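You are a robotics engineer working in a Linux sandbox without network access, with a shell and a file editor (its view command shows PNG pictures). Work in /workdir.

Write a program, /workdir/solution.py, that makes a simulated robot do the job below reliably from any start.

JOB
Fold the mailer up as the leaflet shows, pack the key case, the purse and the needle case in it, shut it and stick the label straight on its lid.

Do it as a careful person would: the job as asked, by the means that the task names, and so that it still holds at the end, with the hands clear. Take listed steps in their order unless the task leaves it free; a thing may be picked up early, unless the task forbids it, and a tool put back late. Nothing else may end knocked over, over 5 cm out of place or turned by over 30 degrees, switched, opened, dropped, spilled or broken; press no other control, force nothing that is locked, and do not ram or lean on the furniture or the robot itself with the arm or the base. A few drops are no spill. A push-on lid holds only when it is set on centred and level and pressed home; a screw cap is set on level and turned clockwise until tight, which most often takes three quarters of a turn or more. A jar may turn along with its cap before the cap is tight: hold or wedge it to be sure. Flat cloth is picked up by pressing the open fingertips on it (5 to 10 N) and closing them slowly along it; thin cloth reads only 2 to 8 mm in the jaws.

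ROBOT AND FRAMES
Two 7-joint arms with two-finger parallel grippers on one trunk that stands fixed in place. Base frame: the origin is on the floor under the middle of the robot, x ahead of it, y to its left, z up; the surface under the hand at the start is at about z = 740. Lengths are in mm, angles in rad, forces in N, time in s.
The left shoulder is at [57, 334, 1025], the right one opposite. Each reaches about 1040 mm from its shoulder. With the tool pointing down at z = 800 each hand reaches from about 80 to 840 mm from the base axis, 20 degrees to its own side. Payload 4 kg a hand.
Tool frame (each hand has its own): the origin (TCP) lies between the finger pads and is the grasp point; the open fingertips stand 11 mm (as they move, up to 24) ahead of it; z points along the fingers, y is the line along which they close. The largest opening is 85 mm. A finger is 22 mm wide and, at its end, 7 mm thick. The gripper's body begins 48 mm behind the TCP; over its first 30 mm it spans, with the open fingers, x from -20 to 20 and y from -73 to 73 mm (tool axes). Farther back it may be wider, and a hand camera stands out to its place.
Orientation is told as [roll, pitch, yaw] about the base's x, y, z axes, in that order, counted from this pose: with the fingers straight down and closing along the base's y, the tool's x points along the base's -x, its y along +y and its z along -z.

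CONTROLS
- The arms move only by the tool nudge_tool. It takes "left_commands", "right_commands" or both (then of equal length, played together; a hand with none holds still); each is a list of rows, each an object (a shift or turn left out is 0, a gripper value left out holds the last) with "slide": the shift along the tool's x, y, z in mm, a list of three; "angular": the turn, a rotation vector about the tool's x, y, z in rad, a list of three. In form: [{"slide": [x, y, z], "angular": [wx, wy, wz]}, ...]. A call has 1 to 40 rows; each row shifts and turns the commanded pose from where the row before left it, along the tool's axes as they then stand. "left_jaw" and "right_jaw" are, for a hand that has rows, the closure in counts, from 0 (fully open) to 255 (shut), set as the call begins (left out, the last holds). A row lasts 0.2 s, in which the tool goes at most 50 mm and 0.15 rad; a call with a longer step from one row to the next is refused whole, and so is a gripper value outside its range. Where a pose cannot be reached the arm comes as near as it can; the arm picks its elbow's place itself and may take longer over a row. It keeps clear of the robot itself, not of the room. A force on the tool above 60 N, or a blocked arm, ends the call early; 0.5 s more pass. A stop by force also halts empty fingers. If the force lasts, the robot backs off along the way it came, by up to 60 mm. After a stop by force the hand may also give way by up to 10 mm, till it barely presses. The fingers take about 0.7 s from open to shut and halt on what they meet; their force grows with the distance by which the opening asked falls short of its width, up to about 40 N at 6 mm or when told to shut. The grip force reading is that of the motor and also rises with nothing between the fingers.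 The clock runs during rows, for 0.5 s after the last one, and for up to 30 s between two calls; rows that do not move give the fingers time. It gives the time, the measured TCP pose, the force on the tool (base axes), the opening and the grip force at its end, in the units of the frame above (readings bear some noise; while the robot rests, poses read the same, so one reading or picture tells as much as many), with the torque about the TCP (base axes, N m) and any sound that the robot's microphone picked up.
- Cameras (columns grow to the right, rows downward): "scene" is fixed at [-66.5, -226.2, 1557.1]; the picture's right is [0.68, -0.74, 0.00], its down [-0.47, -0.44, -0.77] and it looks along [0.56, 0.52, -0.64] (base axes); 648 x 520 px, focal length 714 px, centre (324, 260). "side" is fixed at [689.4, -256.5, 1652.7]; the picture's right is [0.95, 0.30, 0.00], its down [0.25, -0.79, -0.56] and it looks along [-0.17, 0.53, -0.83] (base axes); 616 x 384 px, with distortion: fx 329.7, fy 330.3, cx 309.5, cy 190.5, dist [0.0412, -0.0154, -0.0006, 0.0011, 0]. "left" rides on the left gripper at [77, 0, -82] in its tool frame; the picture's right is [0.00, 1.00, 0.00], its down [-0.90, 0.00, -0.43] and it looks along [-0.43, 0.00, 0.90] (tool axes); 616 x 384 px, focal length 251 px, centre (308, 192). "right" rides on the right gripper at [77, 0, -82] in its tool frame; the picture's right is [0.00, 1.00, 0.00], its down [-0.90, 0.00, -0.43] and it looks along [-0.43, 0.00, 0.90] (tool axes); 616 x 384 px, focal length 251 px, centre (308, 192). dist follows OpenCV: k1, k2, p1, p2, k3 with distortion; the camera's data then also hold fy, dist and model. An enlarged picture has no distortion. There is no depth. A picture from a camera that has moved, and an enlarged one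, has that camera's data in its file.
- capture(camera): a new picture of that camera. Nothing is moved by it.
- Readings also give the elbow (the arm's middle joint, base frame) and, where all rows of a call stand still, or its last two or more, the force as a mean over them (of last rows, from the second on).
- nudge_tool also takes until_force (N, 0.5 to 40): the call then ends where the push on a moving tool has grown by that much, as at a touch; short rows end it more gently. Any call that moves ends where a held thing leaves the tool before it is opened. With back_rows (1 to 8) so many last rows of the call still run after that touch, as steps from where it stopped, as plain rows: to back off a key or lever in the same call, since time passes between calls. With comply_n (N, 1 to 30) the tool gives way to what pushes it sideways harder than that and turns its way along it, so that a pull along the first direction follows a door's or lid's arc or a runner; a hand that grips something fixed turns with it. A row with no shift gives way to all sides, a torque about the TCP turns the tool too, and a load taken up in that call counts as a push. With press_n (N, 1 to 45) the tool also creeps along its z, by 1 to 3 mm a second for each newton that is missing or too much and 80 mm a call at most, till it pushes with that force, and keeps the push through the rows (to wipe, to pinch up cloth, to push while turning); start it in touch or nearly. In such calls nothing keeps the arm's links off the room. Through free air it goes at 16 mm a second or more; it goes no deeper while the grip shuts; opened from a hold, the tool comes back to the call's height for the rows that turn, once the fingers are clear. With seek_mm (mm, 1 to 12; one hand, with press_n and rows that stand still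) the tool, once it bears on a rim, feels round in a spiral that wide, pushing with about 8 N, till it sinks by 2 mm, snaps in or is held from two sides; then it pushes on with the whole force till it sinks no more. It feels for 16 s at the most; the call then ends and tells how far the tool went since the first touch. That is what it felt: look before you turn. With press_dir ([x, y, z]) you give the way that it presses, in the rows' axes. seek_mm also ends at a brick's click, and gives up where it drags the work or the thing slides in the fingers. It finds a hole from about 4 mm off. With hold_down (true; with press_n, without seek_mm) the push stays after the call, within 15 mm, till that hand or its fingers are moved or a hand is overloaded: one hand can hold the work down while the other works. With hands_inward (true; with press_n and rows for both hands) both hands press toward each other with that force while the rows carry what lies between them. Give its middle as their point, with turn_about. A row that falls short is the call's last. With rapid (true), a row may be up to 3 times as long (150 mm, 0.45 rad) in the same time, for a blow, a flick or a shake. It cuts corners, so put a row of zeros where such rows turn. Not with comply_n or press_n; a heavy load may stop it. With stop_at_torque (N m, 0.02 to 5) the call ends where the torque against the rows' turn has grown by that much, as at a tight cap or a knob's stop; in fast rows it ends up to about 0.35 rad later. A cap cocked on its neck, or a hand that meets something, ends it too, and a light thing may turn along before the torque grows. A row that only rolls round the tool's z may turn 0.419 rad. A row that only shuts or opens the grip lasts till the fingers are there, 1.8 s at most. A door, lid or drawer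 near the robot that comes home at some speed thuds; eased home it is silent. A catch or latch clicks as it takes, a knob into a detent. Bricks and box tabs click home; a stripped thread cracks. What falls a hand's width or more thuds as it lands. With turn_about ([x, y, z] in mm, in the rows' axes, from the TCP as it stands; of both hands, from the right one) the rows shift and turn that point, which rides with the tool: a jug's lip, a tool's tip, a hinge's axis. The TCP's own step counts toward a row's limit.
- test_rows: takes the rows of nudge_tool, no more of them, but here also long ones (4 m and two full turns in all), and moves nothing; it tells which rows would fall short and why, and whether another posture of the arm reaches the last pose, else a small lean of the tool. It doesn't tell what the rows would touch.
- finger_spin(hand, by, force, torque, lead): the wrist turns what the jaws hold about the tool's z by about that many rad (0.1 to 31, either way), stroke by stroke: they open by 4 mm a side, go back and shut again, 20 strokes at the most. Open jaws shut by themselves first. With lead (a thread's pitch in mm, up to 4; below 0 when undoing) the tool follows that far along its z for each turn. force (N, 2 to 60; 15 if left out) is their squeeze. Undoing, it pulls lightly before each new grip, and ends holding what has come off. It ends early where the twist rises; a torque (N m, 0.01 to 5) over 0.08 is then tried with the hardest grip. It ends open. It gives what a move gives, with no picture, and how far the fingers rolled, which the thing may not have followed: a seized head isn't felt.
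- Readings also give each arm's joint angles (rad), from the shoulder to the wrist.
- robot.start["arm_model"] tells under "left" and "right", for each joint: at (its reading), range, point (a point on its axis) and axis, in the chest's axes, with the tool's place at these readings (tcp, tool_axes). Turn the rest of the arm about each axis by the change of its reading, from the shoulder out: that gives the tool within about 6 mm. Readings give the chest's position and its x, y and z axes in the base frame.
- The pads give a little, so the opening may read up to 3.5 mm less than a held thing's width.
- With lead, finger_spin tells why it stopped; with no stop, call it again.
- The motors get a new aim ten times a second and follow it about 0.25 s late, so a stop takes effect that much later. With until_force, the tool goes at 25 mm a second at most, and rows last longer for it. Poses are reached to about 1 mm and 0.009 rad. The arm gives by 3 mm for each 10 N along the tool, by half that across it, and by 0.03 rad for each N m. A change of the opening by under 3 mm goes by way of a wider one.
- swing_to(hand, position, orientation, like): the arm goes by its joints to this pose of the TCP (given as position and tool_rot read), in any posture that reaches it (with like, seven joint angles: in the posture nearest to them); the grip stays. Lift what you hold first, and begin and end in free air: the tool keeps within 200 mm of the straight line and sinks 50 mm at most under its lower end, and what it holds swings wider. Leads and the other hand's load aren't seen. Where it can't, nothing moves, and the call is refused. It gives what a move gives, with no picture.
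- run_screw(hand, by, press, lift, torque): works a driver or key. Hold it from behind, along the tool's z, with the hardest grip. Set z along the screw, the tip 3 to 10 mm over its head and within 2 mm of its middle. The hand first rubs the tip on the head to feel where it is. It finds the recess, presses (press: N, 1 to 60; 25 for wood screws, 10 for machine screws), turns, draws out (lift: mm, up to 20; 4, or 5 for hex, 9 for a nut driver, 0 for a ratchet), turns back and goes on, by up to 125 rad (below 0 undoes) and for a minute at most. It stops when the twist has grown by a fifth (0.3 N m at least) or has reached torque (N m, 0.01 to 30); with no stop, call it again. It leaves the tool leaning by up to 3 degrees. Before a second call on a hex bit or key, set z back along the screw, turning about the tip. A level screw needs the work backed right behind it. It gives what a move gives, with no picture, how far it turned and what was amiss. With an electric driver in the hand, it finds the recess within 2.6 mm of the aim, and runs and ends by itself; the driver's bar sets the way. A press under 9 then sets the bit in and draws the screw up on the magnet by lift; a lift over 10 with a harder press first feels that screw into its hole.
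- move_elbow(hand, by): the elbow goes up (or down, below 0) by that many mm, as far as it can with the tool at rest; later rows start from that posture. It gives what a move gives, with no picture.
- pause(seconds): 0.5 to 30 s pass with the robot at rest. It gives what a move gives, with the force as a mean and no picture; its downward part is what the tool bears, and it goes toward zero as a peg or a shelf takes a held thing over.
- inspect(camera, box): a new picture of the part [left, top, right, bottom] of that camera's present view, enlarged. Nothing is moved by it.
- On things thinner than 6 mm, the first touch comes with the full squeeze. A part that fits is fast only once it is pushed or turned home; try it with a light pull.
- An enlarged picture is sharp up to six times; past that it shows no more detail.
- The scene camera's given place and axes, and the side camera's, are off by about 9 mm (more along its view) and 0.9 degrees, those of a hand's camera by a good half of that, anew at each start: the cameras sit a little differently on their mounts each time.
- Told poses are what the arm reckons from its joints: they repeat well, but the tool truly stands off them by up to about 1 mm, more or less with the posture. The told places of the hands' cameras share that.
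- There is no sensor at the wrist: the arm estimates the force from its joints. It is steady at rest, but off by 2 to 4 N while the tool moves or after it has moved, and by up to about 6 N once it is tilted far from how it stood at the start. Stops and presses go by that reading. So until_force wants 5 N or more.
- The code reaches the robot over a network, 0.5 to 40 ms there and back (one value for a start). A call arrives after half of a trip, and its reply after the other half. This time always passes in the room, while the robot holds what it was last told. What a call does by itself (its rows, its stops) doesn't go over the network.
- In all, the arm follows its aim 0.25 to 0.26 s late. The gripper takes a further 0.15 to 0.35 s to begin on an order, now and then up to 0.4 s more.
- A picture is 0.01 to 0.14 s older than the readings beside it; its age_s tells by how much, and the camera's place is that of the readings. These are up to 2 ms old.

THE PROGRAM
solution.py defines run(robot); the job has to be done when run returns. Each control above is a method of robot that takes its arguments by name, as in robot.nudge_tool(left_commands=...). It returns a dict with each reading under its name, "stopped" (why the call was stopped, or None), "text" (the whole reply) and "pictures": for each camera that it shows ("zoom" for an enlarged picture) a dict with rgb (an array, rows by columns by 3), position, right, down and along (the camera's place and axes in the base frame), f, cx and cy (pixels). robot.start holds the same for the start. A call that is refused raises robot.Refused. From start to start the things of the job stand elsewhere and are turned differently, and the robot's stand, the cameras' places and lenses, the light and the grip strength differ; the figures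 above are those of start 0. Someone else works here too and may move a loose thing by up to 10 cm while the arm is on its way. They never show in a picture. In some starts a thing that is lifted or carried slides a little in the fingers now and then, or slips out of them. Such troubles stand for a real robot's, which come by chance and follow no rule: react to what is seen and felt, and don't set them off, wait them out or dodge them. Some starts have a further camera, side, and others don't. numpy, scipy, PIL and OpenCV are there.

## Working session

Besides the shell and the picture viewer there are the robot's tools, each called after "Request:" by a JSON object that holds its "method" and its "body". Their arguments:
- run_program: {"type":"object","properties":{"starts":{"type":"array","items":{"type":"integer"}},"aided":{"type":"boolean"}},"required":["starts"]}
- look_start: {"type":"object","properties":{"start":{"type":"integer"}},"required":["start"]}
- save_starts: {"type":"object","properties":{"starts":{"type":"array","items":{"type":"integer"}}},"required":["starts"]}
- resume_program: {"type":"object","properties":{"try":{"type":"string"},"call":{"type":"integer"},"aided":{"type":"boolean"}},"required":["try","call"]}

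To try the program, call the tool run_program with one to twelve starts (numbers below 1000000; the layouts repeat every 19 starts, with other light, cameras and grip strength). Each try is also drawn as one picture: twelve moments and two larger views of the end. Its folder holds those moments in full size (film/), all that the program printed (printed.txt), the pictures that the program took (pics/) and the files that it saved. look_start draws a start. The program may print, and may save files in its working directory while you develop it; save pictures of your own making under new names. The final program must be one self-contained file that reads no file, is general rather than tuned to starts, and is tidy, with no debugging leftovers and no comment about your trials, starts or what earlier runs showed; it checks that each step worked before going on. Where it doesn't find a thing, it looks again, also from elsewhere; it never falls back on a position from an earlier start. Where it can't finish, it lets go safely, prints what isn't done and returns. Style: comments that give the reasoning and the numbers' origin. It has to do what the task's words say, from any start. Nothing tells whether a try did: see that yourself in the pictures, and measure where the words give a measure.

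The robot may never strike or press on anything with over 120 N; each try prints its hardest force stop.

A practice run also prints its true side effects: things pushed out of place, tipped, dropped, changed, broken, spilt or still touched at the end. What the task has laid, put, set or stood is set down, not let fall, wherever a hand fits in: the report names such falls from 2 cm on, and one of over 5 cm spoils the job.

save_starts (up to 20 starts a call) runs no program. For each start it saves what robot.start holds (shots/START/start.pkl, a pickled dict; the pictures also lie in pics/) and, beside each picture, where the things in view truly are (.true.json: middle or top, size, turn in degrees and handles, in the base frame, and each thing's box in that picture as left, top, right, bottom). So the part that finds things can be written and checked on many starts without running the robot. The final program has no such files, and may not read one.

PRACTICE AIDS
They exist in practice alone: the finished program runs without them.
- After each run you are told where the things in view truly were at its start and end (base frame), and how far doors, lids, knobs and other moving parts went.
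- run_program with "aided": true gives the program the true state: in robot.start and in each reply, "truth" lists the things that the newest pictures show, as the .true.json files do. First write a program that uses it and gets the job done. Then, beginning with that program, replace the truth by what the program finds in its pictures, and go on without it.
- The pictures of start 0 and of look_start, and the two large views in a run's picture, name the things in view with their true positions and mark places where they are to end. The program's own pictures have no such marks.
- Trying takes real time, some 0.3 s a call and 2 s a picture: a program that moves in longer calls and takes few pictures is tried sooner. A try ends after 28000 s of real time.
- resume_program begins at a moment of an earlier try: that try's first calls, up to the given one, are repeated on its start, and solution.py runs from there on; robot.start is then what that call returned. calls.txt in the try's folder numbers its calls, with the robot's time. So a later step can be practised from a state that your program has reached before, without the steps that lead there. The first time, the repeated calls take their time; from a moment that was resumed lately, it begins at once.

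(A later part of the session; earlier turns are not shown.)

Request:
{"method": "run_program", "body": {"starts": [39,42,44,47,50,53,60,56], "aided": true}}

```text
start 39: the program ran to its end; ended at 804 s after 414 calls; force stops 0; side effects: none; picture: runs/069_start39/film.png
truly, at the start (base frame, mm): mailer middle [412.0, 205.0, 741.0], turned -101.0 degrees; key case middle [422.0, 538.0, 748.0], turned 44.0 degrees; mailer inside top [416.0, 204.0, 743.0], turned -101.0 degrees; purse middle [554.0, 427.0, 749.0], turned -57.0 degrees; needle case middle [652.0, 480.0, 748.0], turned 51.0 degrees; label middle [719.0, -3.0, 815.0], turned -98.0 degrees; mailer right wall top middle [380.0, 37.0, 741.0], turned to 0.0 degrees (shut 90.0, open 0.0); mailer right inner wall middle [372.0, 1.0, 741.0], turned to 0.0 degrees (shut 90.0, open 0.0); mailer right outer wall middle [387.0, 75.0, 741.0], turned to 0.0 degrees (shut 90.0, open 0.0); mailer right front ear middle [296.0, 103.0, 741.0], turned to -0.0 degrees (shut 90.0, open 0.0); mailer right back ear middle [482.0, 67.0, 741.0], turned to 0.0 degrees (shut 90.0, open 0.0); mailer left inner wall middle [452.0, 409.0, 741.0], turned to 0.0 degrees (shut 90.0, open 0.0); mailer front wall middle [318.0, 223.0, 741.0], turned to 0.0 degrees (shut 90.0, open 0.0); mailer back wall middle [507.0, 187.0, 741.0], turned to -0.0 degrees (shut 90.0, open 0.0); mailer right lid wing middle [578.0, 58.0, 741.0], turned to 0.0 degrees (shut 90.0, open 0.0); mailer left wall top middle [445.0, 373.0, 741.0], turned to 0.0 degrees (shut 90.0, open 0.0)
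truly, at the end (base frame, mm): mailer middle [613.0, 229.0, 741.0], turned -97.0 degrees; key case middle [608.0, 225.0, 751.0], turned 172.0 degrees; purse middle [614.0, 225.0, 769.0], turned -7.0 degrees; needle case middle [623.0, 226.0, 786.0], turned -8.0 degrees; label middle [719.0, -3.0, 815.0], turned -98.0 degrees; mailer tuck flap middle [539.0, 238.0, 846.0], turned to 50.1 degrees (shut 90.0, open 0.0); mailer lid middle [621.0, 228.0, 835.0], turned to 67.2 degrees (shut 90.0, open 0.0); mailer left lid wing middle [621.0, 316.0, 812.0], turned to 88.6 degrees (shut 90.0, open 0.0); mailer left wall top middle [625.0, 323.0, 810.0], turned to 90.5 degrees (shut 90.0, open 0.0); mailer front wall middle [548.0, 237.0, 776.0], turned to 84.7 degrees (shut 90.0, open 0.0); mailer right lid wing middle [599.0, 142.0, 812.0], turned to 88.4 degrees (shut 90.0, open 0.0); mailer right wall top middle [601.0, 134.0, 811.0], turned to 87.1 degrees (shut 90.0, open 0.0); mailer left front ear middle [588.0, 328.0, 777.0], turned to 89.5 degrees (shut 90.0, open 0.0); mailer left inner wall middle [624.0, 320.0, 776.0], turned to 88.9 degrees (shut 90.0, open 0.0); mailer left outer wall middle [625.0, 327.0, 776.0], turned to 89.6 degrees (shut 90.0, open 0.0); mailer right front ear middle [564.0, 139.0, 777.0], turned to 89.5 degrees (shut 90.0, open 0.0)
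truly, parts that move: mailer right wall top turns from 90 (shut) to 0 (open) degrees: 0 at the start, -0.4 to 90.4 on the way, 87.1 at the end; mailer right inner wall turns from 90 (shut) to 0 (open) degrees: 0 at the start, 0 to 137.2 on the way, 92.7 at the end; mailer right outer wall turns from 90 (shut) to 0 (open) degrees: 0 at the start, -0.1 to 91 on the way, 89.6 at the end; mailer right front ear turns from 90 (shut) to 0 (open) degrees: -0 at the start, -18.1 to 147.1 on the way, 89.5 at the end; mailer right back ear turns from 90 (shut) to 0 (open) degrees: 0 at the start, -24 to 146.3 on the way, 89.5 at the end; mailer left inner wall turns from 90 (shut) to 0 (open) degrees: 0 at the start, 0 to 110 on the way, 88.9 at the end; mailer front wall turns from 90 (shut) to 0 (open) degrees: 0 at the start, 0 to 143 on the way, 84.7 at the end; mailer back wall turns from 90 (shut) to 0 (open) degrees: -0 at the start, -0.1 to 146.4 on the way, 88.6 at the end
FAILED in shut the lid did not stay shut

start 42: the program ran to its end; ended at 809 s after 400 calls; force stops 0; side effects: none; picture: runs/069_start42/film.png
truly, at the start (base frame, mm): mailer middle [593.0, 240.0, 741.0], turned -105.0 degrees; key case middle [422.0, 522.0, 748.0], turned 95.0 degrees; mailer inside top [597.0, 239.0, 743.0], turned -105.0 degrees; purse middle [479.0, 633.0, 749.0], turned 39.0 degrees; needle case middle [509.0, 483.0, 748.0], turned -123.0 degrees; label middle [727.0, -20.0, 815.0], turned -127.0 degrees; mailer right front ear middle [471.0, 145.0, 741.0], turned to -0.0 degrees (shut 90.0, open 0.0); mailer right inner wall middle [540.0, 39.0, 741.0], turned to 0.0 degrees (shut 90.0, open 0.0); mailer right wall top middle [550.0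, 75.0, 741.0], turned to 0.0 degrees (shut 90.0, open 0.0); mailer right outer wall middle [560.0, 111.0, 741.0], turned to 0.0 degrees (shut 90.0, open 0.0); mailer left front ear middle [533.0, 382.0, 741.0], turned to -0.0 degrees (shut 90.0, open 0.0); mailer left inner wall middle [646.0, 441.0, 741.0], turned to 0.0 degrees (shut 90.0, open 0.0); mailer front wall middle [501.0, 264.0, 741.0], turned to 0.0 degrees (shut 90.0, open 0.0); mailer left wall top middle [637.0, 405.0, 741.0], turned to 0.0 degrees (shut 90.0, open 0.0); mailer left outer wall middle [627.0, 369.0, 741.0], turned to 0.0 degrees (shut 90.0, open 0.0); mailer right back ear middle [654.0, 97.0, 741.0], turned to 0.0 degrees (shut 90.0, open 0.0)
truly, at the end (base frame, mm): mailer middle [582.0, 224.0, 741.0], turned -79.0 degrees; key case middle [583.0, 222.0, 751.0], turned -168.0 degrees; mailer inside top [586.0, 225.0, 743.0], turned -79.0 degrees; purse middle [582.0, 222.0, 769.0], turned 13.0 degrees; needle case middle [584.0, 223.0, 786.0], turned -169.0 degrees; label middle [727.0, -20.0, 815.0], turned -127.0 degrees; mailer tuck flap middle [554.0, 218.0, 925.0], turned to 11.6 degrees (shut 90.0, open 0.0); mailer right lid wing middle [609.0, 140.0, 842.0], turned to 87.5 degrees (shut 90.0, open 0.0); mailer left lid wing middle [575.0, 313.0, 842.0], turned to 87.4 degrees (shut 90.0, open 0.0); mailer right wall top middle [600.0, 131.0, 810.0], turned to 91.9 degrees (shut 90.0, open 0.0); mailer left wall top middle [563.0, 318.0, 810.0], turned to 92.0 degrees (shut 90.0, open 0.0); mailer right front ear middle [564.0, 124.0, 777.0], turned to 89.5 degrees (shut 90.0, open 0.0); mailer right outer wall middle [601.0, 127.0, 776.0], turned to 89.6 degrees (shut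 90.0, open 0.0); mailer right inner wall middle [599.0, 134.0, 776.0], turned to 87.5 degrees (shut 90.0, open 0.0); mailer lid middle [612.0, 230.0, 858.0], turned to 42.7 degrees (shut 90.0, open 0.0); mailer left back ear middle [600.0, 324.0, 777.0], turned to 89.5 degrees (shut 90.0, open 0.0)
truly, parts that move: mailer right front ear turns from 90 (shut) to 0 (open) degrees: -0 at the start, -18.3 to 147.1 on the way, 89.5 at the end; mailer right inner wall turns from 90 (shut) to 0 (open) degrees: 0 at the start, 0 to 136.4 on the way, 87.5 at the end; mailer right wall top turns from 90 (shut) to 0 (open) degrees: 0 at the start, -0.5 to 93.8 on the way, 91.9 at the end; mailer right outer wall turns from 90 (shut) to 0 (open) degrees: 0 at the start, -0.1 to 90.5 on the way, 89.6 at the end; mailer left front ear turns from 90 (shut) to 0 (open) degrees: -0 at the start, -18.3 to 148.8 on the way, 89.5 at the end; mailer left inner wall turns from 90 (shut) to 0 (open) degrees: 0 at the start, 0 to 137.3 on the way, 86.4 at the end; mailer front wall turns from 90 (shut) to 0 (open) degrees: 0 at the start, 0 to 143.1 on the way, 85.2 at the end; mailer left wall top turns from 90 (shut) to 0 (open) degrees: 0 at the start, -0.5 to 94.3 on the way, 92 at the end
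FAILED in shut the flap would not fold

start 44: the program ran to its end; ended at 631 s after 324 calls; force stops 0; side effects: none; picture: runs/069_start44/film.png
truly, at the start (base frame, mm): mailer middle [474.0, 230.0, 741.0], turned -85.0 degrees; key case middle [637.0, 472.0, 748.0], turned -154.0 degrees; mailer inside top [477.0, 230.0, 743.0], turned -85.0 degrees; purse middle [513.0, 636.0, 749.0], turned 64.0 degrees; needle case middle [501.0, 528.0, 748.0], turned -105.0 degrees; label middle [733.0, -69.0, 815.0], turned -87.0 degrees; mailer left inner wall middle [455.0, 437.0, 741.0], turned to 0.0 degrees (shut 90.0, open 0.0); mailer left wall top middle [459.0, 400.0, 741.0], turned to 0.0 degrees (shut 90.0, open 0.0); mailer left outer wall middle [462.0, 362.0, 741.0], turned to 0.0 degrees (shut 90.0, open 0.0); mailer left back ear middle [557.0, 360.0, 741.0], turned to 0.0 degrees (shut 90.0, open 0.0); mailer right front ear middle [390.0, 99.0, 741.0], turned to -0.0 degrees (shut 90.0, open 0.0); mailer left front ear middle [368.0, 344.0, 741.0], turned to -0.0 degrees (shut 90.0, open 0.0); mailer right wall top middle [488.0, 60.0, 741.0], turned to 0.0 degrees (shut 90.0, open 0.0); mailer right inner wall middle [492.0, 22.0, 741.0], turned to 0.0 degrees (shut 90.0, open 0.0); mailer right outer wall middle [485.0, 97.0, 741.0], turned to 0.0 degrees (shut 90.0, open 0.0); mailer left lid wing middle [654.0, 359.0, 741.0], turned to 0.0 degrees (shut 90.0, open 0.0)
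truly, at the end (base frame, mm): mailer middle [500.0, 232.0, 741.0], turned -94.0 degrees; key case middle [508.0, 229.0, 751.0], turned 176.0 degrees; mailer inside top [504.0, 232.0, 743.0], turned -94.0 degrees; purse middle [502.0, 230.0, 769.0], turned -4.0 degrees; needle case middle [412.0, 620.0, 748.0], turned -90.0 degrees; label middle [733.0, -69.0, 815.0], turned -87.0 degrees; mailer right lid wing middle [564.0, 115.0, 871.0], turned to 0.3 degrees (shut 90.0, open 0.0); mailer right wall top middle [494.0, 137.0, 810.0], turned to 91.5 degrees (shut 90.0, open 0.0); mailer tuck flap middle [571.0, 228.0, 961.0], turned to 10.5 degrees (shut 90.0, open 0.0); mailer right outer wall middle [494.0, 134.0, 776.0], turned to 89.6 degrees (shut 90.0, open 0.0); mailer right front ear middle [458.0, 140.0, 777.0], turned to 89.5 degrees (shut 90.0, open 0.0); mailer right inner wall middle [494.0, 141.0, 776.0], turned to 87.9 degrees (shut 90.0, open 0.0); mailer right back ear middle [530.0, 135.0, 777.0], turned to 89.5 degrees (shut 90.0, open 0.0); mailer lid middle [571.0, 228.0, 870.0], turned to 0.5 degrees (shut 90.0, open 0.0); leather gusset middle [643.0, -203.0, 805.0], turned -90.0 degrees; pocket wall middle [584.0, -255.0, 805.0], turned -90.0 degrees
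truly, parts that move: mailer left inner wall turns from 90 (shut) to 0 (open) degrees: 0 at the start, 0 to 137.3 on the way, 86.7 at the end; mailer left wall top turns from 90 (shut) to 0 (open) degrees: 0 at the start, -0.4 to 94 on the way, 92.7 at the end; mailer left outer wall turns from 90 (shut) to 0 (open) degrees: 0 at the start, 0 to 90.4 on the way, 89.6 at the end; mailer left back ear turns from 90 (shut) to 0 (open) degrees: 0 at the start, -22.5 to 147.3 on the way, 89.5 at the end; mailer right front ear turns from 90 (shut) to 0 (open) degrees: -0 at the start, -18.4 to 147.7 on the way, 89.5 at the end; mailer left front ear turns from 90 (shut) to 0 (open) degrees: -0 at the start, -18.4 to 147.5 on the way, 89.5 at the end; mailer right wall top turns from 90 (shut) to 0 (open) degrees: 0 at the start, -0.5 to 93.3 on the way, 91.5 at the end; mailer right inner wall turns from 90 (shut) to 0 (open) degrees: 0 at the start, 0 to 136.5 on the way, 87.9 at the end
FAILED in pack_all a move was stopped: stopped in row 14 (left hand): the arm was blocked (upper arm on something outside); the c

start 47: the program ran to its end; ended at 775 s after 392 calls; force stops 0; side effects: none; picture: runs/069_start47/film.png
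truly, at the start (base frame, mm): mailer middle [527.0, 213.0, 741.0], turned -120.0 degrees; key case middle [479.0, 590.0, 748.0], turned 115.0 degrees; mailer inside top [530.0, 211.0, 743.0], turned -120.0 degrees; purse middle [714.0, 549.0, 749.0], turned -86.0 degrees; needle case middle [615.0, 547.0, 748.0], turned -40.0 degrees; label middle [695.0, -71.0, 815.0], turned -91.0 degrees; mailer right inner wall middle [422.0, 33.0, 741.0], turned to 0.0 degrees (shut 90.0, open 0.0); mailer right wall top middle [441.0, 65.0, 741.0], turned to 0.0 degrees (shut 90.0, open 0.0); mailer right outer wall middle [460.0, 98.0, 741.0], turned to 0.0 degrees (shut 90.0, open 0.0); mailer right front ear middle [383.0, 155.0, 741.0], turned to -0.0 degrees (shut 90.0, open 0.0); mailer right back ear middle [547.0, 59.0, 741.0], turned to 0.0 degrees (shut 90.0, open 0.0); mailer left front ear middle [507.0, 366.0, 741.0], turned to -0.0 degrees (shut 90.0, open 0.0); mailer front wall middle [444.0, 261.0, 741.0], turned to 0.0 degrees (shut 90.0, open 0.0); mailer right lid wing middle [635.0, 19.0, 741.0], turned to 0.0 degrees (shut 90.0, open 0.0); top frame middle [465.0, -255.0, 761.0], turned -90.0 degrees; mailer back wall middle [610.0, 164.0, 741.0], turned to -0.0 degrees (shut 90.0, open 0.0)
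truly, at the end (base frame, mm): mailer middle [616.0, 224.0, 741.0], turned -111.0 degrees; key case middle [612.0, 225.0, 751.0], turned -21.0 degrees; mailer inside top [620.0, 222.0, 743.0], turned -111.0 degrees; purse middle [613.0, 223.0, 769.0], turned 161.0 degrees; needle case middle [622.0, 219.0, 786.0], turned -20.0 degrees; label middle [695.0, -71.0, 815.0], turned -91.0 degrees; mailer tuck flap middle [543.0, 252.0, 847.0], turned to 46.2 degrees (shut 90.0, open 0.0); mailer lid middle [621.0, 222.0, 835.0], turned to 65.1 degrees (shut 90.0, open 0.0); mailer left lid wing middle [642.0, 308.0, 811.0], turned to 88.6 degrees (shut 90.0, open 0.0); mailer left wall top middle [650.0, 313.0, 810.0], turned to 91.0 degrees (shut 90.0, open 0.0); mailer front wall middle [558.0, 246.0, 776.0], turned to 89.1 degrees (shut 90.0, open 0.0); mailer right lid wing middle [580.0, 144.0, 811.0], turned to 88.6 degrees (shut 90.0, open 0.0); mailer right wall top middle [582.0, 135.0, 810.0], turned to 91.1 degrees (shut 90.0, open 0.0); mailer left front ear middle [618.0, 325.0, 775.0], turned to 89.5 degrees (shut 90.0, open 0.0); mailer left inner wall middle [649.0, 309.0, 776.0], turned to 88.4 degrees (shut 90.0, open 0.0); mailer left outer wall middle [651.0, 316.0, 776.0], turned to 89.6 degrees (shut 90.0, open 0.0)
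truly, parts that move: mailer right inner wall turns from 90 (shut) to 0 (open) degrees: 0 at the start, 0 to 135.5 on the way, 88.5 at the end; mailer right wall top turns from 90 (shut) to 0 (open) degrees: 0 at the start, -0.8 to 92.6 on the way, 91.1 at the end; mailer right outer wall turns from 90 (shut) to 0 (open) degrees: 0 at the start, -0.1 to 90.5 on the way, 89.6 at the end; mailer right front ear turns from 90 (shut) to 0 (open) degrees: -0 at the start, -14.9 to 146.6 on the way, 89.5 at the end; mailer right back ear turns from 90 (shut) to 0 (open) degrees: 0 at the start, -25.8 to 148.9 on the way, 89.6 at the end; mailer left front ear turns from 90 (shut) to 0 (open) degrees: -0 at the start, -14.9 to 149.6 on the way, 89.5 at the end; mailer front wall turns from 90 (shut) to 0 (open) degrees: 0 at the start, 0 to 142.1 on the way, 89.1 at the end; mailer right lid wing turns from 90 (shut) to 0 (open) degrees: 0 at the start, -0.1 to 96.8 on the way, 88.6 at the end
FAILED in shut the lid did not stay shut

start 50: the program ran to its end; ended at 832 s after 436 calls; force stops 0; side effects: none; picture: runs/069_start50/film.png
truly, at the start (base frame, mm): mailer middle [516.0, 251.0, 741.0], turned -89.0 degrees; key case middle [454.0, 633.0, 748.0], turned 70.0 degrees; mailer inside top [520.0, 251.0, 743.0], turned -89.0 degrees; purse middle [682.0, 603.0, 749.0], turned 159.0 degrees; needle case middle [645.0, 478.0, 748.0], turned 106.0 degrees; label middle [651.0, 0.0, 815.0], turned -75.0 degrees; mailer right front ear middle [425.0, 126.0, 741.0], turned to -0.0 degrees (shut 90.0, open 0.0); mailer right inner wall middle [521.0, 43.0, 741.0], turned to 0.0 degrees (shut 90.0, open 0.0); mailer right wall top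 middle [521.0, 80.0, 741.0], turned to 0.0 degrees (shut 90.0, open 0.0); mailer right outer wall middle [520.0, 118.0, 741.0], turned to 0.0 degrees (shut 90.0, open 0.0); mailer left inner wall middle [511.0, 459.0, 741.0], turned to 0.0 degrees (shut 90.0, open 0.0); mailer left wall top middle [512.0, 421.0, 741.0], turned to 0.0 degrees (shut 90.0, open 0.0); top frame middle [465.0, -205.0, 761.0], turned -90.0 degrees; mailer front wall middle [421.0, 248.0, 741.0], turned to 0.0 degrees (shut 90.0, open 0.0); frame rest middle [465.0, -205.0, 748.0], turned -90.0 degrees; mailer left front ear middle [419.0, 371.0, 741.0], turned to -0.0 degrees (shut 90.0, open 0.0)
truly, at the end (base frame, mm): mailer middle [587.0, 227.0, 741.0], turned -100.0 degrees; key case middle [583.0, 226.0, 751.0], turned -10.0 degrees; mailer inside top [591.0, 227.0, 743.0], turned -100.0 degrees; purse middle [586.0, 226.0, 769.0], turned 168.0 degrees; needle case middle [592.0, 223.0, 786.0], turned -10.0 degrees; label middle [587.0, 205.0, 833.0], turned -97.0 degrees; mailer tuck flap middle [508.0, 241.0, 837.0], turned to 46.6 degrees (shut 90.0, open 0.0); mailer lid middle [591.0, 227.0, 831.0], turned to 69.3 degrees (shut 90.0, open 0.0); mailer left lid wing middle [597.0, 315.0, 807.0], turned to 88.7 degrees (shut 90.0, open 0.0); mailer left wall top middle [603.0, 321.0, 811.0], turned to 88.2 degrees (shut 90.0, open 0.0); mailer right lid wing middle [566.0, 142.0, 807.0], turned to 88.7 degrees (shut 90.0, open 0.0); mailer right wall top middle [570.0, 134.0, 811.0], turned to 85.0 degrees (shut 90.0, open 0.0); mailer front wall middle [523.0, 239.0, 776.0], turned to 85.5 degrees (shut 90.0, open 0.0); mailer left front ear middle [567.0, 327.0, 777.0],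 turned to 89.5 degrees (shut 90.0, open 0.0); mailer right front ear middle [534.0, 140.0, 777.0], turned to 89.5 degrees (shut 90.0, open 0.0); mailer left inner wall middle [602.0, 317.0, 777.0], turned to 91.2 degrees (shut 90.0, open 0.0)
truly, parts that move: mailer right front ear turns from 90 (shut) to 0 (open) degrees: -0 at the start, -17.5 to 150 on the way, 89.5 at the end; mailer right inner wall turns from 90 (shut) to 0 (open) degrees: 0 at the start, 0 to 137.4 on the way, 94.4 at the end; mailer right wall top turns from 90 (shut) to 0 (open) degrees: 0 at the start, -0.6 to 91.5 on the way, 85 at the end; mailer right outer wall turns from 90 (shut) to 0 (open) degrees: 0 at the start, -0.2 to 90.9 on the way, 89.6 at the end; mailer left inner wall turns from 90 (shut) to 0 (open) degrees: 0 at the start, 0 to 137.3 on the way, 91.2 at the end; mailer left wall top turns from 90 (shut) to 0 (open) degrees: 0 at the start, -0.6 to 93.9 on the way, 88.2 at the end; mailer front wall turns from 90 (shut) to 0 (open) degrees: 0 at the start, 0 to 142.8 on the way, 85.5 at the end; mailer left front ear turns from 90 (shut) to 0 (open) degrees: -0 at the start, -17.5 to 145.6 on the way, 89.5 at the end
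FAILED in label_lid the label does not lie straight on the lid

start 53: the program ran to its end; ended at 815 s after 405 calls; force stops 0; side effects: none; picture: runs/069_start53/film.png
truly, at the start (base frame, mm): mailer middle [600.0, 301.0, 741.0], turned -117.0 degrees; key case middle [540.0, 553.0, 748.0], turned -113.0 degrees; mailer inside top [603.0, 300.0, 743.0], turned -117.0 degrees; purse middle [680.0, 652.0, 749.0], turned 77.0 degrees; needle case middle [791.0, 423.0, 748.0], turned -6.0 degrees; label middle [757.0, -6.0, 815.0], turned -103.0 degrees; mailer left front ear middle [570.0, 453.0, 741.0], turned to -0.0 degrees (shut 90.0, open 0.0); mailer front wall middle [514.0, 344.0, 741.0], turned to 0.0 degrees (shut 90.0, open 0.0); mailer left outer wall middle [660.0, 420.0, 741.0], turned to 0.0 degrees (shut 90.0, open 0.0); mailer left wall top middle [677.0, 454.0, 741.0], turned to 0.0 degrees (shut 90.0, open 0.0); mailer right inner wall middle [506.0, 116.0, 741.0], turned to 0.0 degrees (shut 90.0, open 0.0); mailer left inner wall middle [694.0, 487.0, 741.0], turned to 0.0 degrees (shut 90.0, open 0.0); mailer right wall top middle [523.0, 149.0, 741.0], turned to 0.0 degrees (shut 90.0, open 0.0); mailer right front ear middle [460.0, 235.0, 741.0], turned to -0.0 degrees (shut 90.0, open 0.0); mailer right outer wall middle [540.0, 183.0, 741.0], turned to 0.0 degrees (shut 90.0, open 0.0); mailer left back ear middle [740.0, 368.0, 741.0], turned to 0.0 degrees (shut 90.0, open 0.0)
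truly, at the end (base frame, mm): mailer middle [586.0, 248.0, 741.0], turned -87.0 degrees; key case middle [585.0, 247.0, 751.0], turned -177.0 degrees; mailer inside top [590.0, 248.0, 743.0], turned -87.0 degrees; needle case middle [593.0, 251.0, 786.0], turned 1.0 degrees; label middle [757.0, -6.0, 815.0], turned -103.0 degrees; mailer lid middle [586.0, 248.0, 809.0], turned to 90.8 degrees (shut 90.0, open 0.0); mailer left wall top middle [581.0, 343.0, 810.0], turned to 91.6 degrees (shut 90.0, open 0.0); mailer tuck flap middle [527.0, 245.0, 776.0], turned to 88.7 degrees (shut 90.0, open 0.0); mailer front wall middle [521.0, 245.0, 776.0], turned to 85.1 degrees (shut 90.0, open 0.0); mailer right wall top middle [590.0, 153.0, 811.0], turned to 85.1 degrees (shut 90.0, open 0.0); mailer left lid wing middle [583.0, 335.0, 783.0], turned to 88.6 degrees (shut 90.0, open 0.0); mailer left front ear middle [545.0, 341.0, 777.0], turned to 89.5 degrees (shut 90.0, open 0.0); mailer left inner wall middle [582.0, 339.0, 776.0], turned to 88.3 degrees (shut 90.0, open 0.0); mailer left outer wall middle [581.0, 346.0, 776.0], turned to 89.6 degrees (shut 90.0, open 0.0); mailer right lid wing middle [590.0, 160.0, 783.0], turned to 89.0 degrees (shut 90.0, open 0.0); mailer right front ear middle [553.0, 151.0, 777.0], turned to 89.5 degrees (shut 90.0, open 0.0)
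truly, parts that move: mailer left front ear turns from 90 (shut) to 0 (open) degrees: -0 at the start, -17.9 to 149.3 on the way, 89.5 at the end; mailer front wall turns from 90 (shut) to 0 (open) degrees: 0 at the start, -0.1 to 142.9 on the way, 85.1 at the end; mailer left outer wall turns from 90 (shut) to 0 (open) degrees: 0 at the start, 0 to 90.4 on the way, 89.6 at the end; mailer left wall top turns from 90 (shut) to 0 (open) degrees: 0 at the start, -0.5 to 93.7 on the way, 91.6 at the end; mailer right inner wall turns from 90 (shut) to 0 (open) degrees: 0 at the start, 0 to 131 on the way, 94.5 at the end; mailer left inner wall turns from 90 (shut) to 0 (open) degrees: 0 at the start, 0 to 137.5 on the way, 88.3 at the end; mailer right wall top turns from 90 (shut) to 0 (open) degrees: 0 at the start, -0.7 to 87.2 on the way, 85.1 at the end; mailer right front ear turns from 90 (shut) to 0 (open) degrees: -0 at the start, -17.9 to 149.9 on the way, 89.5 at the end
FAILED in shut the lid did not stay shut

start 60: the program ran to its end; ended at 725 s after 375 calls; force stops 1, the hardest at 67 N; side effects: none; picture: runs/069_start60/film.png
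truly, at the start (base frame, mm): mailer middle [409.0, 266.0, 741.0], turned -97.0 degrees; key case middle [376.0, 573.0, 748.0], turned 154.0 degrees; mailer inside top [412.0, 265.0, 743.0], turned -97.0 degrees; purse middle [564.0, 605.0, 749.0], turned 5.0 degrees; needle case middle [296.0, 469.0, 748.0], turned 178.0 degrees; label middle [575.0, 5.0, 815.0], turned -78.0 degrees; mailer left inner wall middle [434.0, 472.0, 741.0], turned to 0.0 degrees (shut 90.0, open 0.0); mailer left wall top middle [429.0, 435.0, 741.0], turned to 0.0 degrees (shut 90.0, open 0.0); mailer left outer wall middle [425.0, 398.0, 741.0], turned to 0.0 degrees (shut 90.0, open 0.0); mailer left back ear middle [517.0, 376.0, 741.0], turned to 0.0 degrees (shut 90.0, open 0.0); leaflet middle [746.0, 627.0, 873.0], turned -96.0 degrees; mailer left lid wing middle [612.0, 354.0, 741.0], turned to 0.0 degrees (shut 90.0, open 0.0); mailer right inner wall middle [383.0, 59.0, 741.0], turned to 0.0 degrees (shut 90.0, open 0.0); mailer left front ear middle [330.0, 399.0, 741.0], turned to -0.0 degrees (shut 90.0, open 0.0); leather gusset middle [493.0, -153.0, 805.0], turned -90.0 degrees; mailer right wall top middle [388.0, 96.0, 741.0], turned to 0.0 degrees (shut 90.0, open 0.0)
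truly, at the end (base frame, mm): mailer middle [562.0, 225.0, 741.0], turned -76.0 degrees; key case middle [566.0, 223.0, 751.0], turned -165.0 degrees; purse middle [566.0, 221.0, 769.0], turned 15.0 degrees; needle case middle [566.0, 221.0, 786.0], turned 14.0 degrees; label middle [575.0, 5.0, 815.0], turned -78.0 degrees; mailer tuck flap middle [567.0, 226.0, 947.0], turned to 11.8 degrees (shut 90.0, open 0.0); mailer right lid wing middle [604.0, 142.0, 856.0], turned to 81.0 degrees (shut 90.0, open 0.0); mailer lid middle [605.0, 236.0, 866.0], turned to 27.7 degrees (shut 90.0, open 0.0); mailer left lid wing middle [560.0, 319.0, 856.0], turned to 81.0 degrees (shut 90.0, open 0.0); mailer right wall top middle [585.0, 133.0, 810.0], turned to 91.4 degrees (shut 90.0, open 0.0); mailer left wall top middle [539.0, 318.0, 810.0], turned to 91.8 degrees (shut 90.0, open 0.0); mailer right front ear middle [549.0, 124.0, 777.0], turned to 89.5 degrees (shut 90.0, open 0.0); mailer right inner wall middle [584.0, 136.0, 776.0], turned to 88.0 degrees (shut 90.0, open 0.0); mailer right outer wall middle [586.0, 130.0, 776.0], turned to 89.5 degrees (shut 90.0, open 0.0); mailer right back ear middle [621.0, 142.0, 777.0], turned to 89.5 degrees (shut 90.0, open 0.0); mailer front wall middle [499.0, 209.0, 776.0], turned to 84.7 degrees (shut 90.0, open 0.0)
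truly, parts that move: mailer left inner wall turns from 90 (shut) to 0 (open) degrees: 0 at the start, 0 to 136.9 on the way, 87.5 at the end; mailer left wall top turns from 90 (shut) to 0 (open) degrees: 0 at the start, -0.3 to 93 on the way, 91.8 at the end; mailer left outer wall turns from 90 (shut) to 0 (open) degrees: 0 at the start, -0.1 to 90.4 on the way, 89.6 at the end; mailer left back ear turns from 90 (shut) to 0 (open) degrees: 0 at the start, -27.8 to 147.9 on the way, 89.5 at the end; mailer left lid wing turns from 90 (shut) to 0 (open) degrees: 0 at the start, -0.2 to 94.1 on the way, 81 at the end; mailer right inner wall turns from 90 (shut) to 0 (open) degrees: 0 at the start, 0 to 135.3 on the way, 88 at the end; mailer left front ear turns from 90 (shut) to 0 (open) degrees: -0 at the start, -14.4 to 149.4 on the way, 89.5 at the end; mailer right wall top turns from 90 (shut) to 0 (open) degrees: 0 at the start, -0.8 to 91.4 on the way, 91.4 at the end
FAILED in shut a move was stopped: stopped in row 17 (left hand): the force on the tool passed its limit at 67 N (the reading

start 56: the program ran to its end; ended at 365 s after 176 calls; force stops 0; side effects: none; picture: runs/069_start56/film.png
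truly, at the start (base frame, mm): mailer middle [486.0, 353.0, 741.0], turned -93.0 degrees; key case middle [362.0, 752.0, 748.0], turned -42.0 degrees; mailer inside top [490.0, 353.0, 743.0], turned -93.0 degrees; purse middle [603.0, 557.0, 749.0], turned 39.0 degrees; needle case middle [481.0, 749.0, 748.0], turned -126.0 degrees; label middle [641.0, 30.0, 815.0], turned -69.0 degrees; mailer right inner wall middle [476.0, 146.0, 741.0], turned to 0.0 degrees (shut 90.0, open 0.0); mailer left inner wall middle [497.0, 561.0, 741.0], turned to 0.0 degrees (shut 90.0, open 0.0); mailer left wall top middle [495.0, 524.0, 741.0], turned to 0.0 degrees (shut 90.0, open 0.0); top frame middle [415.0, -155.0, 761.0], turned -90.0 degrees; mailer left outer wall middle [493.0, 486.0, 741.0], turned to 0.0 degrees (shut 90.0, open 0.0); frame rest middle [415.0, -155.0, 748.0], turned -90.0 degrees; pocket wall middle [534.0, -155.0, 805.0], turned -90.0 degrees; mailer right wall top middle [478.0, 183.0, 741.0], turned to 0.0 degrees (shut 90.0, open 0.0); mailer left back ear middle [587.0, 471.0, 741.0], turned to 0.0 degrees (shut 90.0, open 0.0); leather gusset middle [593.0, -103.0, 805.0], turned -90.0 degrees
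truly, at the end (base frame, mm): mailer middle [470.0, 349.0, 741.0], turned -90.0 degrees; key case middle [362.0, 752.0, 748.0], turned -42.0 degrees; mailer inside top [474.0, 349.0, 743.0], turned -90.0 degrees; purse middle [650.0, 574.0, 749.0], turned 88.0 degrees; needle case middle [481.0, 749.0, 748.0], turned -126.0 degrees; label middle [641.0, 30.0, 815.0], turned -69.0 degrees; mailer tuck flap middle [544.0, 349.0, 960.0], turned to 9.8 degrees (shut 90.0, open 0.0); mailer left lid wing middle [543.0, 462.0, 870.0], turned to 0.2 degrees (shut 90.0, open 0.0); mailer lid middle [543.0, 349.0, 870.0], turned to 0.6 degrees (shut 90.0, open 0.0); mailer left front ear middle [433.0, 446.0, 777.0], turned to 87.2 degrees (shut 90.0, open 0.0); mailer right lid wing middle [543.0, 236.0, 870.0], turned to 0.3 degrees (shut 90.0, open 0.0); mailer left back ear middle [507.0, 446.0, 777.0], turned to 87.0 degrees (shut 90.0, open 0.0); mailer front wall middle [406.0, 349.0, 776.0], turned to 84.8 degrees (shut 90.0, open 0.0); mailer back wall middle [535.0, 349.0, 776.0], turned to 84.9 degrees (shut 90.0, open 0.0); mailer left outer wall middle [471.0, 482.0, 742.0], turned to 0.0 degrees (shut 90.0, open 0.0); mailer right front ear middle [433.0, 253.0, 777.0], turned to 87.5 degrees (shut 90.0, open 0.0)
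truly, parts that move: mailer right inner wall turns from 90 (shut) to 0 (open) degrees: 0 at the start, 0 to 0.5 on the way, 0.3 at the end; mailer left inner wall turns from 90 (shut) to 0 (open) degrees: 0 at the start, 0 to 0 on the way, -0 at the end; mailer left wall top turns from 90 (shut) to 0 (open) degrees: 0 at the start, 0 to 0 on the way, -0 at the end; mailer left outer wall turns from 90 (shut) to 0 (open) degrees: 0 at the start, 0 to 0.4 on the way, 0 at the end; mailer right wall top turns from 90 (shut) to 0 (open) degrees: 0 at the start, -0.5 to 0 on the way, -0.3 at the end; mailer left back ear turns from 90 (shut) to 0 (open) degrees: 0 at the start, -22.8 to 147.4 on the way, 87 at the end; mailer left front ear turns from 90 (shut) to 0 (open) degrees: -0 at the start, -18.1 to 148.3 on the way, 87.2 at the end; mailer back wall turns from 90 (shut) to 0 (open) degrees: -0 at the start, -0.1 to 146 on the way, 84.9 at the end
FAILED in side_walls it found no way there; nothing moved
```

```bash
cd /workdir; wc -l src/*
```

```text
  280 src/a_motion.py
  159 src/b_model.py
  350 src/c_vision.py
  114 src/d_poses.py
  150 src/e_plan.py
  670 src/f_job.py
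 1723 total
```

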